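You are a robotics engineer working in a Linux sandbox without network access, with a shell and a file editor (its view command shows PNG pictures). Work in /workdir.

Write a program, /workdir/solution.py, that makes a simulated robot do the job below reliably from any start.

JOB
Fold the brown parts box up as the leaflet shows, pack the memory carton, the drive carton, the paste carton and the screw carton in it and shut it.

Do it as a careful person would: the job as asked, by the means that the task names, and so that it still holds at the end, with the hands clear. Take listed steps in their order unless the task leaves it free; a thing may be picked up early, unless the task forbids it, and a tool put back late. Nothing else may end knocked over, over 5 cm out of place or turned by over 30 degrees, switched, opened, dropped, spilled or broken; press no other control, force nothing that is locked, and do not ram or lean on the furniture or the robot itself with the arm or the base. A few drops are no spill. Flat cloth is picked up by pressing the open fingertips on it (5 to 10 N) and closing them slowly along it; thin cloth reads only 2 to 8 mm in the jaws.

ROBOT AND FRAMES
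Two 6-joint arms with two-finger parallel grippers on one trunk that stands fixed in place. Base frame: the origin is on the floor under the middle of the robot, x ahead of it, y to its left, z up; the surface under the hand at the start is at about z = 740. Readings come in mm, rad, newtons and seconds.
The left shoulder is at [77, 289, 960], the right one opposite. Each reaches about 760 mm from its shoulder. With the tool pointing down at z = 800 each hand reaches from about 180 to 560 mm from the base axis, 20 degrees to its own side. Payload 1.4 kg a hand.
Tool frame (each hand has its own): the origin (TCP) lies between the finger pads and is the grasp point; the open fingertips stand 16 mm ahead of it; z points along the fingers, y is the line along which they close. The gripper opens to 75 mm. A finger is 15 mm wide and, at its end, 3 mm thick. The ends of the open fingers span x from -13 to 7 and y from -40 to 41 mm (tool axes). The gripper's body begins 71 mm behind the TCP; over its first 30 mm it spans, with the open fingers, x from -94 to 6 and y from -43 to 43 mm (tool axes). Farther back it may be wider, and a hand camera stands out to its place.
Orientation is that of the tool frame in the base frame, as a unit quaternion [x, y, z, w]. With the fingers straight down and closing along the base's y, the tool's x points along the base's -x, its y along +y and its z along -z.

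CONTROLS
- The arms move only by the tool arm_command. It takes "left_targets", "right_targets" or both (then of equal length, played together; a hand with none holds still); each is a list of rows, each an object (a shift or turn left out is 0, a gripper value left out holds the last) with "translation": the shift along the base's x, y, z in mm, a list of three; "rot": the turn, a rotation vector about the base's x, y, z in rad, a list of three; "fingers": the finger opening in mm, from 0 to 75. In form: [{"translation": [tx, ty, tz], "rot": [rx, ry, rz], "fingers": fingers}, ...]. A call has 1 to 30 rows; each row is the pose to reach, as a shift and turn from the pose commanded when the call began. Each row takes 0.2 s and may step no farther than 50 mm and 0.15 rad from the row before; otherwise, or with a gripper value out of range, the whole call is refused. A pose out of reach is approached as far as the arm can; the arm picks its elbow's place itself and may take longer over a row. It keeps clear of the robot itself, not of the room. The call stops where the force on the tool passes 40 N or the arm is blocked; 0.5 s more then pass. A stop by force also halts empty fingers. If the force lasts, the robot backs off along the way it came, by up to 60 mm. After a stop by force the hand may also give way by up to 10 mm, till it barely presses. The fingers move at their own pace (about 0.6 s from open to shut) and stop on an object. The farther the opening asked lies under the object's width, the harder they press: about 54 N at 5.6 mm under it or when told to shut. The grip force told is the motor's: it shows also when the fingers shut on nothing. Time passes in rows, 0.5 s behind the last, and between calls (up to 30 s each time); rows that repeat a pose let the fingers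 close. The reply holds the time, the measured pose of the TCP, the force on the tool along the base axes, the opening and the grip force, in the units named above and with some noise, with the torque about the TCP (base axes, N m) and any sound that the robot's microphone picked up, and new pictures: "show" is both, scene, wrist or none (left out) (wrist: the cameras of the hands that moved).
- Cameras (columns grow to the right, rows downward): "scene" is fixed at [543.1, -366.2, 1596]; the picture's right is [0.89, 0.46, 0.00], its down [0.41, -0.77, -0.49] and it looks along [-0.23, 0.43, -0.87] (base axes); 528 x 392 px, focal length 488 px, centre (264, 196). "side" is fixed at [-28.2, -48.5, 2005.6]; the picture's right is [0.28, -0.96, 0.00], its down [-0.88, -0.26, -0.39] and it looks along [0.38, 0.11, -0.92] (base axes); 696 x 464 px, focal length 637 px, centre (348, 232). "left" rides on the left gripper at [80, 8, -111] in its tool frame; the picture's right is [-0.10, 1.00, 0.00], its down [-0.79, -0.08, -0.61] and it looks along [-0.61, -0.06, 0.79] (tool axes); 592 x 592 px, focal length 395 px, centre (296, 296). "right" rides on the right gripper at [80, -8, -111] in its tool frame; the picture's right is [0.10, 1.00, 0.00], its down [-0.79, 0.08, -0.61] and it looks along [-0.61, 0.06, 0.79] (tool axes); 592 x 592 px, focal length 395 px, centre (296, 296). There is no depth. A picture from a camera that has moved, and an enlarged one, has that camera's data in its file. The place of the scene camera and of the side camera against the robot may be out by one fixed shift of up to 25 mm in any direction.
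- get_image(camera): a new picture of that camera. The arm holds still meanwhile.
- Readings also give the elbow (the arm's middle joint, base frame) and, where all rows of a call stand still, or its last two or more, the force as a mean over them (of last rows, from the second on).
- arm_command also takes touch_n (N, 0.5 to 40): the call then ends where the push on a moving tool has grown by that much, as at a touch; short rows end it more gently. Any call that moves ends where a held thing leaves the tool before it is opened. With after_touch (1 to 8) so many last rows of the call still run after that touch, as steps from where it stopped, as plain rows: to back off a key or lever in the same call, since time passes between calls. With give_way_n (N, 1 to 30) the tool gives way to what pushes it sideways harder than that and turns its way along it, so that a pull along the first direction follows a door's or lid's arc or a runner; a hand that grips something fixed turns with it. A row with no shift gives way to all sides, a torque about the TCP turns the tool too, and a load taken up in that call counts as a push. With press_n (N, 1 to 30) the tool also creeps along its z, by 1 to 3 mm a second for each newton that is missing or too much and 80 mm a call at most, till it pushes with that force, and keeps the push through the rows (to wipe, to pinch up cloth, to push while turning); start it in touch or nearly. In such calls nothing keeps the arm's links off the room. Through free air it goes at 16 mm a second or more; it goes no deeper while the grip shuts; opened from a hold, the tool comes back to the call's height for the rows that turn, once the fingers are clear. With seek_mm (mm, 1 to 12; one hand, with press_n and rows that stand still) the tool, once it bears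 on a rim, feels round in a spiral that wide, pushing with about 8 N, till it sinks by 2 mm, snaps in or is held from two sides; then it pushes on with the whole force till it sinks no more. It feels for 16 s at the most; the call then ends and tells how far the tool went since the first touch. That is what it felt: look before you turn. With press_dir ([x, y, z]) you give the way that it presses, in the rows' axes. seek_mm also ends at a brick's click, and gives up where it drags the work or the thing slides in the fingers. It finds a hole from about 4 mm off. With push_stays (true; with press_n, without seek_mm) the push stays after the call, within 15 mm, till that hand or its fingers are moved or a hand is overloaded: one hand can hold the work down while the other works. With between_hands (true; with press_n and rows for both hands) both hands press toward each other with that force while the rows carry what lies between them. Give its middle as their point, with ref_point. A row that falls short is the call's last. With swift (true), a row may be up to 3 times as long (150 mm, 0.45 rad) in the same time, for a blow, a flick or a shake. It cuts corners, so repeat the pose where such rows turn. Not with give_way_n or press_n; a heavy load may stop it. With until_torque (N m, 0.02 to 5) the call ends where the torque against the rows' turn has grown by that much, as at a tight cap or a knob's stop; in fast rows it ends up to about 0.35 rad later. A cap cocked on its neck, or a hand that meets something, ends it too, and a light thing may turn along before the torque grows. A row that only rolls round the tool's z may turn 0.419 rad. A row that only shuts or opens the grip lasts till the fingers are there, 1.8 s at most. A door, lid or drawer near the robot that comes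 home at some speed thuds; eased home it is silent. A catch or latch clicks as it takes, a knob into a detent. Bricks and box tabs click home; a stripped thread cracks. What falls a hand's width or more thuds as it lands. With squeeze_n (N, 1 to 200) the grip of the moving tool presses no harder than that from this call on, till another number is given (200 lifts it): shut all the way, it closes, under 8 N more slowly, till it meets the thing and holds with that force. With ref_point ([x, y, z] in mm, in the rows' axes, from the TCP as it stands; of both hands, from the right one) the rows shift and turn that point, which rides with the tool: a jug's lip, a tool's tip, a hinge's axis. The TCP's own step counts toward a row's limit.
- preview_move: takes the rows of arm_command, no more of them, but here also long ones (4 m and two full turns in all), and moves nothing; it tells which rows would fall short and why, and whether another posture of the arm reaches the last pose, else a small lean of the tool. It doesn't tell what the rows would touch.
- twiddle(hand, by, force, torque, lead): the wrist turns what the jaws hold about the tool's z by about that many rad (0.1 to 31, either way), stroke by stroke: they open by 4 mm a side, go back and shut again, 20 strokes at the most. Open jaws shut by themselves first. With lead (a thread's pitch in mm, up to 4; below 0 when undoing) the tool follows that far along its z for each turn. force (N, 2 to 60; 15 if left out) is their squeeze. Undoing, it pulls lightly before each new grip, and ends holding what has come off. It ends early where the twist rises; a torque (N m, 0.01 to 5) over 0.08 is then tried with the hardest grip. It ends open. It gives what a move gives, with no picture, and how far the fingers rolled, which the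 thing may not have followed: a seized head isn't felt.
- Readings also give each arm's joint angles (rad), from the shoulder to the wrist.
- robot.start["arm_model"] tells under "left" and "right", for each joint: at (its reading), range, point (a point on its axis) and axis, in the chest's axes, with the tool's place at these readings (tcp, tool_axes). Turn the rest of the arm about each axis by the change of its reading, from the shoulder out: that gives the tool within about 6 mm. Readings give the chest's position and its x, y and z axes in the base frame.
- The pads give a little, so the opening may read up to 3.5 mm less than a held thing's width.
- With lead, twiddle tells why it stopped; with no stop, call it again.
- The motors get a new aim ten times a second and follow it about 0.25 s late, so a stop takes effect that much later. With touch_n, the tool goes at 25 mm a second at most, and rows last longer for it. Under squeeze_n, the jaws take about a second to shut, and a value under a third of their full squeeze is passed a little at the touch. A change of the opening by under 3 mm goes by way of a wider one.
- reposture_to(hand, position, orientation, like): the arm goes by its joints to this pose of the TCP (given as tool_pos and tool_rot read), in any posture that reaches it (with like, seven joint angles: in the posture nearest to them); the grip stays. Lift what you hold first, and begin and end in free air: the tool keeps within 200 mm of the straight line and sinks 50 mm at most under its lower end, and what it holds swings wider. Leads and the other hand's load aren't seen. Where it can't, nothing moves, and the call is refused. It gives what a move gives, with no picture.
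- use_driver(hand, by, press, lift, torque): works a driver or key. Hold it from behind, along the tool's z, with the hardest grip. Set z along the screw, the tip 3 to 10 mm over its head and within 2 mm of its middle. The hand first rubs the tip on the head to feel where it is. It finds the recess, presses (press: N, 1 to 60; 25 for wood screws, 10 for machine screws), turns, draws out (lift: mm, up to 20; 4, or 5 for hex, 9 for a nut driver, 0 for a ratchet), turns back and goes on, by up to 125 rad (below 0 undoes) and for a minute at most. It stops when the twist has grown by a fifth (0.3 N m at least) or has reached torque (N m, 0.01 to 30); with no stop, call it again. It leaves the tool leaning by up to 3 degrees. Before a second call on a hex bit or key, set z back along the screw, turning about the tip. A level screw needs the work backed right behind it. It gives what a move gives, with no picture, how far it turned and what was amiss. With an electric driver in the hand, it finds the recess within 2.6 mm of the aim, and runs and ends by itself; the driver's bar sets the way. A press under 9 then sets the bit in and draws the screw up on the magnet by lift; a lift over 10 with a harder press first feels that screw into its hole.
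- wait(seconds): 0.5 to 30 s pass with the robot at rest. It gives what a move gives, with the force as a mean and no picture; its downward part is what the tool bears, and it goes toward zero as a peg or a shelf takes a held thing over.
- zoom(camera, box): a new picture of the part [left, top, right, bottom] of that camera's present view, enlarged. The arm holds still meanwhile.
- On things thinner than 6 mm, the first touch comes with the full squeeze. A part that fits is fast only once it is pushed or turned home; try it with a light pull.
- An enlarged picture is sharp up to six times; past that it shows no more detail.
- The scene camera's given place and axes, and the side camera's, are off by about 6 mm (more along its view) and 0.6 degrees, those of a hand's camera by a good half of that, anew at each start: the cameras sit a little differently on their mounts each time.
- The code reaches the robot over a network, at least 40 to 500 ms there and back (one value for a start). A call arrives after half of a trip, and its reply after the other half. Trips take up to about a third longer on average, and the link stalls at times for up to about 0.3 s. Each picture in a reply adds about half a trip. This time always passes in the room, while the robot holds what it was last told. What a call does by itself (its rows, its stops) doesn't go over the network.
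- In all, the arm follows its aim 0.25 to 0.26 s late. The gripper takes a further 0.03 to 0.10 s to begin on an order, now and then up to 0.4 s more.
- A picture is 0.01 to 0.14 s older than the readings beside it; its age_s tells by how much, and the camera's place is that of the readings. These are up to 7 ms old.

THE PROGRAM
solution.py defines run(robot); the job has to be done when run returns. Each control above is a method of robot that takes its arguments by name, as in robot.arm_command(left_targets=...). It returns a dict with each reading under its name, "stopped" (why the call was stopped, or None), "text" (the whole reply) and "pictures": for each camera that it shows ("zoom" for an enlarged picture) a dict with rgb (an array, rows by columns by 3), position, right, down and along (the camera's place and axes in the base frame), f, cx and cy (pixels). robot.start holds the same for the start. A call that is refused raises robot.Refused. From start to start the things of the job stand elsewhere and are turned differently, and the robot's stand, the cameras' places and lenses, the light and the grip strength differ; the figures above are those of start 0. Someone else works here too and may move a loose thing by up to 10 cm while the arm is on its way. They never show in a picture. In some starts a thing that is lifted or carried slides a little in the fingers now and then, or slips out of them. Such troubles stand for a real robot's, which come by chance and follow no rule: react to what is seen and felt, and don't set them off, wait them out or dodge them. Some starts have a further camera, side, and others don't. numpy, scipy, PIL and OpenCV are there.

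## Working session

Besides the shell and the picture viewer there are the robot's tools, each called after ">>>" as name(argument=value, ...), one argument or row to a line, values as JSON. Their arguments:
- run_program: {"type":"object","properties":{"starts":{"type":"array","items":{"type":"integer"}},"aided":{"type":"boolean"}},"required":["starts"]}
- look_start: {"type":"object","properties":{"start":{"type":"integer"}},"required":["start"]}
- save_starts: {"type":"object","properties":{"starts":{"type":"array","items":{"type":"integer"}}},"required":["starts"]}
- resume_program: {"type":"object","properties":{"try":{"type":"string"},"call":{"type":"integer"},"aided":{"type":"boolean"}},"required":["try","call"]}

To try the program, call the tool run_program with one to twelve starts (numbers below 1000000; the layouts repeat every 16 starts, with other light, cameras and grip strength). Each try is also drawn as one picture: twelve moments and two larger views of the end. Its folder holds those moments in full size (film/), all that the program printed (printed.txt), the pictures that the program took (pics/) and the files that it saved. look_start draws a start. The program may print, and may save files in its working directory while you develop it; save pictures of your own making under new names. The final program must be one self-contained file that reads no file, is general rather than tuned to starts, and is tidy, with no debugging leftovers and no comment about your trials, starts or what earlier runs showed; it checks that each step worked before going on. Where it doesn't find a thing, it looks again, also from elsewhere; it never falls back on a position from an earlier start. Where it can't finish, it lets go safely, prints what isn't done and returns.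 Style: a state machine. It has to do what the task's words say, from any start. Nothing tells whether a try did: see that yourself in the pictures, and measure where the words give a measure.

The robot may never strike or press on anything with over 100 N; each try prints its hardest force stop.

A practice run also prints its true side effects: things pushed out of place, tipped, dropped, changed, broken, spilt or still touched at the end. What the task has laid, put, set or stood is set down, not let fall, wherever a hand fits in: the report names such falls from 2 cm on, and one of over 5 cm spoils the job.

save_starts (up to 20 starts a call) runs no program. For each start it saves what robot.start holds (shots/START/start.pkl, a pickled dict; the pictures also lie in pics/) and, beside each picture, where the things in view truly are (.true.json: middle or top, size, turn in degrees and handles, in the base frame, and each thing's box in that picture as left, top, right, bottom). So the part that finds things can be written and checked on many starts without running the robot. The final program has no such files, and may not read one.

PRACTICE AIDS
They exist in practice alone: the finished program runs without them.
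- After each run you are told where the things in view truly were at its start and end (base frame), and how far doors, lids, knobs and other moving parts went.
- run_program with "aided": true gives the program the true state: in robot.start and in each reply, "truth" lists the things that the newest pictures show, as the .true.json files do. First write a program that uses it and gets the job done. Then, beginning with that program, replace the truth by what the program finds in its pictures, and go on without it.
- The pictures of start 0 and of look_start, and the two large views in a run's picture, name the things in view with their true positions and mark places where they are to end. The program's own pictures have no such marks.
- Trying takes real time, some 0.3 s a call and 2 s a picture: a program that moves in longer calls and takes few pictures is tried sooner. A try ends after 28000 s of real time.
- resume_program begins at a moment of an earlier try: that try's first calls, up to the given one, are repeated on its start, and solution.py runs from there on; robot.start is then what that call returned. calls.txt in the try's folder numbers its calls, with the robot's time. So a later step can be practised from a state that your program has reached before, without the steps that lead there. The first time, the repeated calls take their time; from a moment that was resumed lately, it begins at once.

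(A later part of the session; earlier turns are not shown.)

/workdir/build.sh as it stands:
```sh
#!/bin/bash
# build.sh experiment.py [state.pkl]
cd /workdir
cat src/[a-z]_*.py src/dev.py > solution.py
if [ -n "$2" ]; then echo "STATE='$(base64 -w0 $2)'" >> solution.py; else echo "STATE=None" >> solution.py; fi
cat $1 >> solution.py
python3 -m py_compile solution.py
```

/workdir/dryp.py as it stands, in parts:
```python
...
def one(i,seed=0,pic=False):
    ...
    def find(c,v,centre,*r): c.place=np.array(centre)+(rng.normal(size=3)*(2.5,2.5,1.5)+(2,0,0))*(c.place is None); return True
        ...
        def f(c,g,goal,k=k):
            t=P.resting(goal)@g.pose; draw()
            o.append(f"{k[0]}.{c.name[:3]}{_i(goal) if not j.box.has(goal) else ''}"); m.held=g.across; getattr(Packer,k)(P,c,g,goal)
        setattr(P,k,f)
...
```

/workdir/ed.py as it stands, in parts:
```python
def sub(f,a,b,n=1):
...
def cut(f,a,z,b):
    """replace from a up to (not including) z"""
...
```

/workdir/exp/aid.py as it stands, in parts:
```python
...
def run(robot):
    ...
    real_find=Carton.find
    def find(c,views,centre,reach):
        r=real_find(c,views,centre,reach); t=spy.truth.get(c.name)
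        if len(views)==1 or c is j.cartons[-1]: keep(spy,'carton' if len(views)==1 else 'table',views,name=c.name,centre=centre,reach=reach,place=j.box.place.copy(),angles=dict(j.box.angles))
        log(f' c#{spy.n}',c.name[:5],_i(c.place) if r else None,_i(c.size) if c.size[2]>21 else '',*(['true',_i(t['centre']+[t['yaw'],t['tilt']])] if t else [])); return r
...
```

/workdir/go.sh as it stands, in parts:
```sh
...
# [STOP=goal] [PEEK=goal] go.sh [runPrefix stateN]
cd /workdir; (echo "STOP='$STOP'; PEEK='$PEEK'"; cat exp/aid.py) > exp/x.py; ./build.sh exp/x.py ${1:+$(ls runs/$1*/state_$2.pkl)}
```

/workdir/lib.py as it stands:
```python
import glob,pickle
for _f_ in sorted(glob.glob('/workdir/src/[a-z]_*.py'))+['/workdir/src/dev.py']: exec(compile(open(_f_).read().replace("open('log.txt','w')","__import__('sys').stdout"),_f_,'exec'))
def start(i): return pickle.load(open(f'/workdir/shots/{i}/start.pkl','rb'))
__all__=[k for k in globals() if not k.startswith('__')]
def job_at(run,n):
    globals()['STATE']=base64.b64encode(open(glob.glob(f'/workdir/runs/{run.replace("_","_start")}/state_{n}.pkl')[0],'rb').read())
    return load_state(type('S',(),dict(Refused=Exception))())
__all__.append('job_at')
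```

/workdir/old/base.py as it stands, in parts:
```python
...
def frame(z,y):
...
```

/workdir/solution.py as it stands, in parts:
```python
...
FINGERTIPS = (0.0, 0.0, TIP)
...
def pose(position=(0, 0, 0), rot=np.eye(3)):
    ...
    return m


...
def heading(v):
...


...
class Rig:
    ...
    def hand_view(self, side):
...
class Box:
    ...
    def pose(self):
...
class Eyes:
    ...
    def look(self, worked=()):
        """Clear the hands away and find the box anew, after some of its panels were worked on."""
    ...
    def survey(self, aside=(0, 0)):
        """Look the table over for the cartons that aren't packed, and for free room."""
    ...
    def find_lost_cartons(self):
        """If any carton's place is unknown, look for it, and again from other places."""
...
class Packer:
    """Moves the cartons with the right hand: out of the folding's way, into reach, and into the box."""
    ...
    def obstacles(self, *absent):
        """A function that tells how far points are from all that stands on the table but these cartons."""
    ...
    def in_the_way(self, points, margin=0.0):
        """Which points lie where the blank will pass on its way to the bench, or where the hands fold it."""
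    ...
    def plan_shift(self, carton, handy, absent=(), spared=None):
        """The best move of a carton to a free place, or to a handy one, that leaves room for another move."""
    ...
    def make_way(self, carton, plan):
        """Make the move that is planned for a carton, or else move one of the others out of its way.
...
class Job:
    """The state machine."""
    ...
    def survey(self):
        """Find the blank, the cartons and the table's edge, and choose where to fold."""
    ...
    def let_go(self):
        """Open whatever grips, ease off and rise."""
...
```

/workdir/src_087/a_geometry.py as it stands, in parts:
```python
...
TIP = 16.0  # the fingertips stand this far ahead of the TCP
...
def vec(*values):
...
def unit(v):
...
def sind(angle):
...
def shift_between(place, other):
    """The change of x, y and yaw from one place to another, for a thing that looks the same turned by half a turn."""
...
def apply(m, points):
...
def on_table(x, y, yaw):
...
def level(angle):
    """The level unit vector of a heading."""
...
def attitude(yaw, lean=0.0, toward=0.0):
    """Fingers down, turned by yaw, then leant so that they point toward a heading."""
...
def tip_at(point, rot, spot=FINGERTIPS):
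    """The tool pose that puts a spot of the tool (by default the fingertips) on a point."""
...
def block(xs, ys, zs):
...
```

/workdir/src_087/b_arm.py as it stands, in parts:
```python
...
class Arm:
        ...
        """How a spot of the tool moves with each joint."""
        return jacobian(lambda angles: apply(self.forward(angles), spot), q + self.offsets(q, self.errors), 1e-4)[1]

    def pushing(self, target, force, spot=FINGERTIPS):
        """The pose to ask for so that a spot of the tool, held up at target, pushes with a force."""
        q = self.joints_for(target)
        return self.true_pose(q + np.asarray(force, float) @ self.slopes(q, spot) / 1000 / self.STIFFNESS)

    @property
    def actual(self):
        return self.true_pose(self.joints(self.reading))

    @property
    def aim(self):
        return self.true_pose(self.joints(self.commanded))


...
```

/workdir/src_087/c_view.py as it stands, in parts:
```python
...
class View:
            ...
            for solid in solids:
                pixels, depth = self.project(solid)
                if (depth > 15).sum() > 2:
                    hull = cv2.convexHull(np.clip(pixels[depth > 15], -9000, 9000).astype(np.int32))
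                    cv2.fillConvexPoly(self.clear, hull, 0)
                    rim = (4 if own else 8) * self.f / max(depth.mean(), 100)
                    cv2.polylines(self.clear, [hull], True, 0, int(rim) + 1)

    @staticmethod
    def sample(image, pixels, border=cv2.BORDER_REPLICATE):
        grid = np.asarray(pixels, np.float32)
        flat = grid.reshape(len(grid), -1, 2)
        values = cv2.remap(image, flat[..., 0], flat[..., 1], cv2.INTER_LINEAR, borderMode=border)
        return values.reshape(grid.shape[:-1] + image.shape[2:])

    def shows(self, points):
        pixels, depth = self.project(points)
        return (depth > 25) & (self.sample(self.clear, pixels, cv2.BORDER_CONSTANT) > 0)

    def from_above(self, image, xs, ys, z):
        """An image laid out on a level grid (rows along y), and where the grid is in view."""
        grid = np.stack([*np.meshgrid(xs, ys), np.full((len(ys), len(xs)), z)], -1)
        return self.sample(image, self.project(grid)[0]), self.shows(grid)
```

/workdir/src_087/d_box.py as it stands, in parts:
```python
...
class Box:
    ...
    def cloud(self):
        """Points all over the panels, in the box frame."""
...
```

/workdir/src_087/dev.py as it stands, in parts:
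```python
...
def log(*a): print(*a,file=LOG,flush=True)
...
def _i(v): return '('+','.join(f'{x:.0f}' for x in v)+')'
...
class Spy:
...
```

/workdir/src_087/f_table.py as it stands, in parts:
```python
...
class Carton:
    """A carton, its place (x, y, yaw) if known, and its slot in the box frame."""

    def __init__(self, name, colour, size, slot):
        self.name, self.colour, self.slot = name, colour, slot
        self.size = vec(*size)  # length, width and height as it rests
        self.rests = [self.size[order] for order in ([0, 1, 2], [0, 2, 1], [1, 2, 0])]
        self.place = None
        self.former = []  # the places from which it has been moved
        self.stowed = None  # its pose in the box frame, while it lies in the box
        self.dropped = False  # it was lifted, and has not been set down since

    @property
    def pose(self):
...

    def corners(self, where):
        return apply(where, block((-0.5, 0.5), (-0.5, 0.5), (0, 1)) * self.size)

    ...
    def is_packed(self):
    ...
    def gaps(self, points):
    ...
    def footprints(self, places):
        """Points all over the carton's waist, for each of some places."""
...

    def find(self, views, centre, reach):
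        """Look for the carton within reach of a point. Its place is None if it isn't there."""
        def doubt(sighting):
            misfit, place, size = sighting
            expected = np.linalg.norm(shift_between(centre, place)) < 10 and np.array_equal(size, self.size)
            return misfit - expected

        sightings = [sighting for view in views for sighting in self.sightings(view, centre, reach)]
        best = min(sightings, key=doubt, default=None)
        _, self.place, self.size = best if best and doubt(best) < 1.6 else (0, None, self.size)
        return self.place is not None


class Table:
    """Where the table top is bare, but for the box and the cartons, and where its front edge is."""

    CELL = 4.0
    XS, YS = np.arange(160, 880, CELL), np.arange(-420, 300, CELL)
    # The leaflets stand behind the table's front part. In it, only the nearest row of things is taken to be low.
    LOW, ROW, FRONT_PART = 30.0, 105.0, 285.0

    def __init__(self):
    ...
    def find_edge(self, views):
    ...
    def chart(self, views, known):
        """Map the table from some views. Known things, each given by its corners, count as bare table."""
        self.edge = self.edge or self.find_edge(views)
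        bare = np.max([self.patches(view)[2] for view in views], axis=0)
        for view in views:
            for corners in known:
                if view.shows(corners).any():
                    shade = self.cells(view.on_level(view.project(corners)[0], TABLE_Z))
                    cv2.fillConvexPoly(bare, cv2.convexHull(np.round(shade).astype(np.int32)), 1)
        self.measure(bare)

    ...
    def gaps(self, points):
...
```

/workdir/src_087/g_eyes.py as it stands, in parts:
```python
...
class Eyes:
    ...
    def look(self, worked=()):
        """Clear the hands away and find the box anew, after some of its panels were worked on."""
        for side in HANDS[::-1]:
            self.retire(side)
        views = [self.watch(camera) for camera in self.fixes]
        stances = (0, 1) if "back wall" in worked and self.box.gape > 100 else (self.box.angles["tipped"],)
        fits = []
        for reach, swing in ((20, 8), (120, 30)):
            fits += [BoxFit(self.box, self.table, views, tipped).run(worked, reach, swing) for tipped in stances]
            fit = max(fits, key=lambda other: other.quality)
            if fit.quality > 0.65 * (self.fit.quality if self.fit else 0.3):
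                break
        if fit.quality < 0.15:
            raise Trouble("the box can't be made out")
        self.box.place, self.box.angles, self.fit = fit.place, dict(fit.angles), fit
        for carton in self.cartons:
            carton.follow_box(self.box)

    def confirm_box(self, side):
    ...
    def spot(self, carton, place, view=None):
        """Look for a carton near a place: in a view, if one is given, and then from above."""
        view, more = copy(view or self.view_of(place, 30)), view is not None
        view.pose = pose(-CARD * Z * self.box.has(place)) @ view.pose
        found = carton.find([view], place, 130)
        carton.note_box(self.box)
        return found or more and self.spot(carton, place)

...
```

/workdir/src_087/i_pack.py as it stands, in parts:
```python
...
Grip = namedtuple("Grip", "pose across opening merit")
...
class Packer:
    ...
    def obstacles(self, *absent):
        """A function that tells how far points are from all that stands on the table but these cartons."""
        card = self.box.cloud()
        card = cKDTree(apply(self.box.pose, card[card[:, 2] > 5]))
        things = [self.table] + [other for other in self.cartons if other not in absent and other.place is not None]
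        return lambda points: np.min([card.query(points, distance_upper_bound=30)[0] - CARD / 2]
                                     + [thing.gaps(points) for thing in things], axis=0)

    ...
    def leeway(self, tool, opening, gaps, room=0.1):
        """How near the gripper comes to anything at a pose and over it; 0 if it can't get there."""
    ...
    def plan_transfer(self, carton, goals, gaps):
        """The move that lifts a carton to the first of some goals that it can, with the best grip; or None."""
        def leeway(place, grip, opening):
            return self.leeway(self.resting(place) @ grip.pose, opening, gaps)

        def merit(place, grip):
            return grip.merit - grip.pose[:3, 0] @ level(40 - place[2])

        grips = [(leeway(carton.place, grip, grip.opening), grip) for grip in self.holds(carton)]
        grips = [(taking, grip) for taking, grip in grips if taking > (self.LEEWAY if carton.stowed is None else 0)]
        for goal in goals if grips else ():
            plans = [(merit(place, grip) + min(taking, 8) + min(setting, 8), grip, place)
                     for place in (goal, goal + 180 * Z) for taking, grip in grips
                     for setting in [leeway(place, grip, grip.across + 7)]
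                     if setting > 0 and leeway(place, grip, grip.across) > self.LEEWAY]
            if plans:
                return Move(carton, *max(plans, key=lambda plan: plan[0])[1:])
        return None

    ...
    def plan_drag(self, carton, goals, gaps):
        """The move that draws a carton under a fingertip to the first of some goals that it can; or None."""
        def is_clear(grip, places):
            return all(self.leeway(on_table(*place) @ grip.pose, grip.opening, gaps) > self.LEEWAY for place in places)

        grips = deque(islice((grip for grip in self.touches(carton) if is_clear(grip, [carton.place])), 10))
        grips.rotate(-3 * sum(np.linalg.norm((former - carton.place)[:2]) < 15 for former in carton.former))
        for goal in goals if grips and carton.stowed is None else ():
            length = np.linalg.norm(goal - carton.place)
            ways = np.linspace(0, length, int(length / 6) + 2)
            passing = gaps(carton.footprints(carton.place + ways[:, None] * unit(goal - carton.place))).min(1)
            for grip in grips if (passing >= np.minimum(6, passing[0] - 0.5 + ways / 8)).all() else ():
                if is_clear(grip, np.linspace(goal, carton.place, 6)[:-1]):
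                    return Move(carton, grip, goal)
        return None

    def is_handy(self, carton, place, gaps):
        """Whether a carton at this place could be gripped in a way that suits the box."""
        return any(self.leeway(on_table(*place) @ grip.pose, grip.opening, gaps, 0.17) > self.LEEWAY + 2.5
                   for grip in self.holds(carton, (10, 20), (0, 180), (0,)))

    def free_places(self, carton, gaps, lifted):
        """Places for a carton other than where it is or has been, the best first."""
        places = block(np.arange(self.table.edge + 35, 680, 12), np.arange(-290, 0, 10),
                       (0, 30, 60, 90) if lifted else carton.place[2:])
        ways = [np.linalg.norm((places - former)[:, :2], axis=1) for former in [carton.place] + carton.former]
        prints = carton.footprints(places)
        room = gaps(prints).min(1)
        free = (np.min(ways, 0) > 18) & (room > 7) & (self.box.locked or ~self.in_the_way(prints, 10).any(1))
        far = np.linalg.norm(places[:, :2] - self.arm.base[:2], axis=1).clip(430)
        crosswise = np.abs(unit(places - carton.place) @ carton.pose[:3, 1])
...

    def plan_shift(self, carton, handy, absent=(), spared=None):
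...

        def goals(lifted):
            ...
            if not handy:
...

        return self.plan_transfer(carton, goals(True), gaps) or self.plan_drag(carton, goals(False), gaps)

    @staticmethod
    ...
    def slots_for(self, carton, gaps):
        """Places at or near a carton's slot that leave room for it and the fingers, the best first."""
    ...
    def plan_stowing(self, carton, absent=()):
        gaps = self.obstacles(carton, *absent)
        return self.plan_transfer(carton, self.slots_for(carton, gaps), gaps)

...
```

```bash
cd /workdir && python3 - <<'E'
from ed import *
cut('f_','    def find(self, views, centre, reach):','class Table:','''    def find(self, views, centre, reach, edge):
        """Look for the carton within reach of a point, behind the table's edge. Its place is None if it isn't there."""
        def doubt(sighting):
            """Less where the carton was expected, or where another view shows it too."""
            misfit, place, size, view = sighting
            others = [other[1:3] for other in sightings if other[3] is not view and other[0] < self.MISFIT]
            return misfit - any(np.linalg.norm(shift_between(there, place)) < 10 and np.array_equal(size, rest)
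                                for there, rest in [(centre, self.size)] + others)

        sightings = [(misfit, place, size, view) for view in views
                     for misfit, place, size in self.sightings(view, centre, reach)
                     if misfit < self.MISFIT + 1 and place[0] > edge]
        best = min(sightings, key=doubt, default=None)
        self.place, self.size = best[1:3] if best and doubt(best) < self.MISFIT else (None, self.size)
        return self.place is not None


''')
sub('f_','''its slot in the box frame."""

''','''its slot in the box frame."""

    MISFIT = 1.6  # the most by which its outline in a picture may differ from a block's

''')
sub('f_','''    def corners(self, where):
        return apply(where, block(''','''    @property
    def on_end(self):
        return self.size.argmax() == 2

    def corners(self, where):
        return apply(where, block(''')
sub('f_','''        self.edge = self.edge or self.find_edge(views)
''','')
sub('g_','carton.find([view], place, 130)','carton.find([view], place, 130, self.table.edge)')
sub('g_','''        for carton in self.cartons:
            if not carton.is_packed():
                carton.find(views, vec(510, -80, 0), 310)''','''        self.table.edge = self.table.edge or self.table.find_edge(views)
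        for carton in self.cartons:
            if not carton.is_packed():
                carton.find(views, vec(510, -80, 0), 310, self.table.edge)''')

cut('i_','''    @staticmethod
    def holds(''','''        def leeway(place, grip, opening):''','''    @staticmethod
    def holds(carton, leans=(-12, 0, 10, 20, 28, 35), yaws=(0, 180, 90, -90), backs=(0, 12), widest=50):
        """Ways to take a carton between the fingers, in the middle or toward the hand's back."""
        length, width, height = carton.size
        slack = 18 if carton.stowed is None else 12
        return [Grip(tip_at(max(11.5, height - 10) * Z - back * level(yaw), attitude(yaw, lean, yaw), (0, 0, TIP - 5)),
                     across, min(across + slack, 75), -abs(lean - 8) / 8 - across / 10 - back / 8)
                for yaw in yaws for across, along in [(length, width) if yaw % 180 else (width, length)]
                if across <= widest for lean in leans for back in np.minimum(backs, max(along / 2 - 13, 0))]

    def far_holds(self, carton):
        """The holds by a carton's near end that reach farthest."""
        return self.holds(carton, (20, 35, 41), backs=(24,), widest=60)

    def plan_transfer(self, carton, grips, goals, gaps):
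        """The move that lifts a carton to the first of some goals that it can, with the best grip; or None."""
''')
sub('i_','''grip.opening), grip) for grip in self.holds(carton)]''','''grip.opening), grip) for grip in grips]''')
cut('i_','''    def is_handy(''','''    def free_places(''','''    def is_handy(self, carton, place, gaps, leans=(10, 20)):
        """Whether a carton at this place could easily be gripped; by default, in a way that suits the box."""
        return any(self.leeway(on_table(*place) @ grip.pose, grip.opening, gaps, 0.17) > self.LEEWAY + 2.5
                   for grip in self.holds(carton, leans, (0, 180), (0,)))

    def plan_fetch(self, carton, gaps):
        """The shortest drag that brings a carton into the fingers' reach; None if it is there already."""
        def is_in_reach(place):
            return self.is_handy(carton, place, gaps, (41, 20))

        places = (carton.place + way * level(carton.place[2] + toward) for way in range(24, 160, 12)
                  for toward in sorted(range(0, 360, 15), key=lambda toward: abs(sind(toward))))
        return None if is_in_reach(carton.place) else self.plan_drag(carton, filter(is_in_reach, places), gaps)

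    def plan_laying(self, carton, gaps):
        """The drag that tips a carton down if it stands on its end."""
        places = [carton.place + (carton.size[2] + 5) * level(carton.place[2] + toward) for toward in (90, -90, 0, 180)]
        return self.plan_drag(carton, places, gaps) if carton.on_end else None

''')
sub('i_','''        return self.plan_transfer(carton, goals(True), gaps) or self.plan_drag(carton, goals(False), gaps)
''','''        return (self.plan_laying(carton, gaps)
                or self.plan_transfer(carton, self.holds(carton), goals(True), gaps)
                or self.plan_transfer(carton, self.far_holds(carton), goals(True), gaps)
                or self.plan_fetch(carton, gaps) or self.plan_drag(carton, goals(False), gaps))
''')
sub('i_','self.plan_transfer(carton, self.slots_for(carton, gaps), gaps)','self.plan_transfer(carton, self.holds(carton), self.slots_for(carton, gaps), gaps)')
sub('i_','''        for goal in goals if grips and carton.stowed is None else ():
''','''        card = self.box.cloud()
        flat_card = cKDTree(apply(self.box.pose, card[card[:, 2] < 5])[:, :2])
        for goal in goals if grips and carton.stowed is None else ():
''')
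sub('i_','''            passing = gaps(carton.footprints(carton.place + ways[:, None] * unit(goal - carton.place))).min(1)
''','''            prints = carton.footprints(carton.place + ways[:, None] * unit(goal - carton.place))
            passing = np.minimum(gaps(prints), flat_card.query(prints[..., :2])[0]).min(1)
''')
sub('exp/aid.py','''def find(c,views,centre,reach):
        r=real_find(c,views,centre,reach)''','''def find(c,views,centre,reach,edge):
        r=real_find(c,views,centre,reach,edge)''')
E
sed -i 's/o.append(f"{k\[0\]}.{c.name\[:3\]}/o.append(f"{k[0]}{round(np.linalg.norm((goal-c.place)[:2])) if k=="drag" else "F"*int(g.pose[2,2]>-.78)}.{c.name[:3]}/' dryp.py; time python3 dryp.py "[0]"
```

```text
0 0 395 1s | t.mem t.dri t.pas t.scr
0 1 395 2s t.scr | d48.mem t.mem t.dri t.pas t.scr
0 2 395 2s | t.mem t.dri t.pas t.scr t.scr
0 3 436 2s | t.mem t.dri d24.pas t.pas t.scr t.scr
0 4 395 2s t.mem | t.mem tF.dri t.dri t.pas t.scr
0 5 424 2s t.pas | d24.mem t.mem t.dri t.pas t.scr
0 6 426 3s d36.mem d24.mem t.mem | t.mem t.dri d48.pas tF.pas t.pas d24.scr tF.scr t.scr
0 7 436 2s t.mem tF.pas t.dri | t.mem t.dri t.pas t.scr
0 8 395 2s t.mem t.scr | t.mem t.dri t.pas t.scr
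0 9 395 3s t.pas t.dri t.mem | t.mem t.dri t.pas t.scr
0 10 395 3s t.dri t.mem t.pas t.scr | t.mem t.mem t.dri t.pas t.scr
0 11 436 2s | t.mem t.dri t.dri t.pas tF.scr t.scr
0 12 395 2s t.scr t.mem | t.mem t.dri t.pas t.scr
0 13 395 2s t.dri | t.mem t.dri t.pas t.scr
0 14 395 2s | t.mem t.dri d36.pas t.pas t.scr t.scr
0 15 436 2s t.pas | t.mem t.dri t.pas d36.scr tF.scr t.scr
[0 0 0 0 1 2 8 3 0 1 0 1]
real	0m37.411s
user	0m36.833s
sys	0m0.272s
```

```bash
cd /workdir && cat > exp/drag.py <<'E'
def run(robot):
    cv2.setNumThreads(1)
    spy=Spy(robot); spy.quiet=True; j=Job(spy); spy.rig=j.rig; P=j.packer; a=P.arm; rng=np.random.default_rng(int(robot.start['pictures']['scene']['rgb'].sum()))
    j.survey(); j.eyes.look()
    def tr(c): t=spy.truth.get(c.name); return vec(*t['centre'],t['yaw'],t['tilt']) if t else np.zeros(5)
    def sw(p): d=p-a.base; return f"r{np.hypot(*d[:2]):.0f}s{(p[2]-heading(d)+90)%180-90:.0f}"
    ca=Packer.check_arrival
    def check(s,c,goal):
        v=j.rig.hand_view('right'); cv2.imwrite(f'e{spy.n:03d}.jpg',v.rgb[...,::-1]); s.mid=tr(c); s.pic=spy.n; ca(s,c,goal)
    Packer.check_arrival=check
    mk=Packer.make
    def make(s,mv):
        c,g,goal=mv; p0=c.place.copy(); s.mid=np.zeros(5); s.pic=0; e=''
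        ci=Packer.close_in
        def close(*k): r=ci(s,*k); s.t0=tr(c); return r
        s.close_in=close; s.t0=tr(c)
        try: mk(s,mv)
        except Trouble as x: e=str(x)[-22:]; j.let_go()
        t=tr(c); d=(goal-p0)[:2]; u=unit(d); got=(t-s.t0)[:2]
        log(f"{s.pic} {'T' if g.across else 'D'} {c.name[:3]} {sw(p0)} l{np.degrees(np.arccos(-g.pose[2,2])):.0f} at{apply(g.pose,(0,0,TIP))[0]:.0f} way{np.linalg.norm(d):.0f}"+(f" dir{abs((heading(d)-p0[2]+90)%180-90):.0f}" if not g.across else ' '+sw(goal)),f"err{_i((got@u-d@u,u[0]*got[1]-u[1]*got[0],(t[3]-s.t0[3]-goal[2]+p0[2]+90)%180-90))}",f"tilt{s.t0[4]:.0f}/{s.mid[4]:.0f}/{t[4]:.0f}"*int(max(s.t0[4],s.mid[4],t[4])>2),e)
    Packer.make=make
    def handy(c):
        for n in range(6):
            j.eyes.find_lost_cartons()
            if not c.on_end and P.is_handy(c,c.place,P.obstacles(c)): return
            P.make_way(c,lambda ab:P.plan_shift(c,True,ab))
    try:
        for c in j.cartons:
            if np.hypot(*(c.place-a.base)[:2])>560: handy(c)
        log('--')
        for k in range(5):
            c=j.cartons[(2,2,0,2,3)[k]]; handy(c); gaps=P.obstacles(c); cross=k%2
            G=[vec(*(a.base+r*level(h))[:2],h+rng.choice((-1,1))*(rng.uniform(55,90) if cross else rng.uniform(0,40))) for r in range(680,480,-10) for h in rng.uniform(5,35,12)]
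            G=[p for p in G if gaps(c.footprints([p])).min()>15 and not P.in_the_way(c.footprints([p])).any()]
            mv=P.plan_transfer(c,P.far_holds(c),G,gaps)
            if not mv: log('no far place'); continue
            P.make(mv); j.eyes.find_lost_cartons(); w=rng.uniform(40,110); back=heading(a.base-c.place)
            T=Packer.touches
            P.touches=lambda c:[g for g in T(P,c) if g.pose[2,2]>-.8 and (cross or (apply(c.pose@g.pose,FINGERTIPS)-c.place)[:2]@level(back)[:2]>c.size[0]/2-24)]
            mv=P.plan_drag(c,[c.place+x*level(back+d) for x in (w,.7*w,30) for d in (0,15,-15,30,-30)],P.obstacles(c)); del P.touches
            if mv: P.make(mv)
            else: log('no drag')
    except Exception: log(traceback.format_exc()[-300:])
E
./build.sh exp/drag.py
```

```text
(no output)
```

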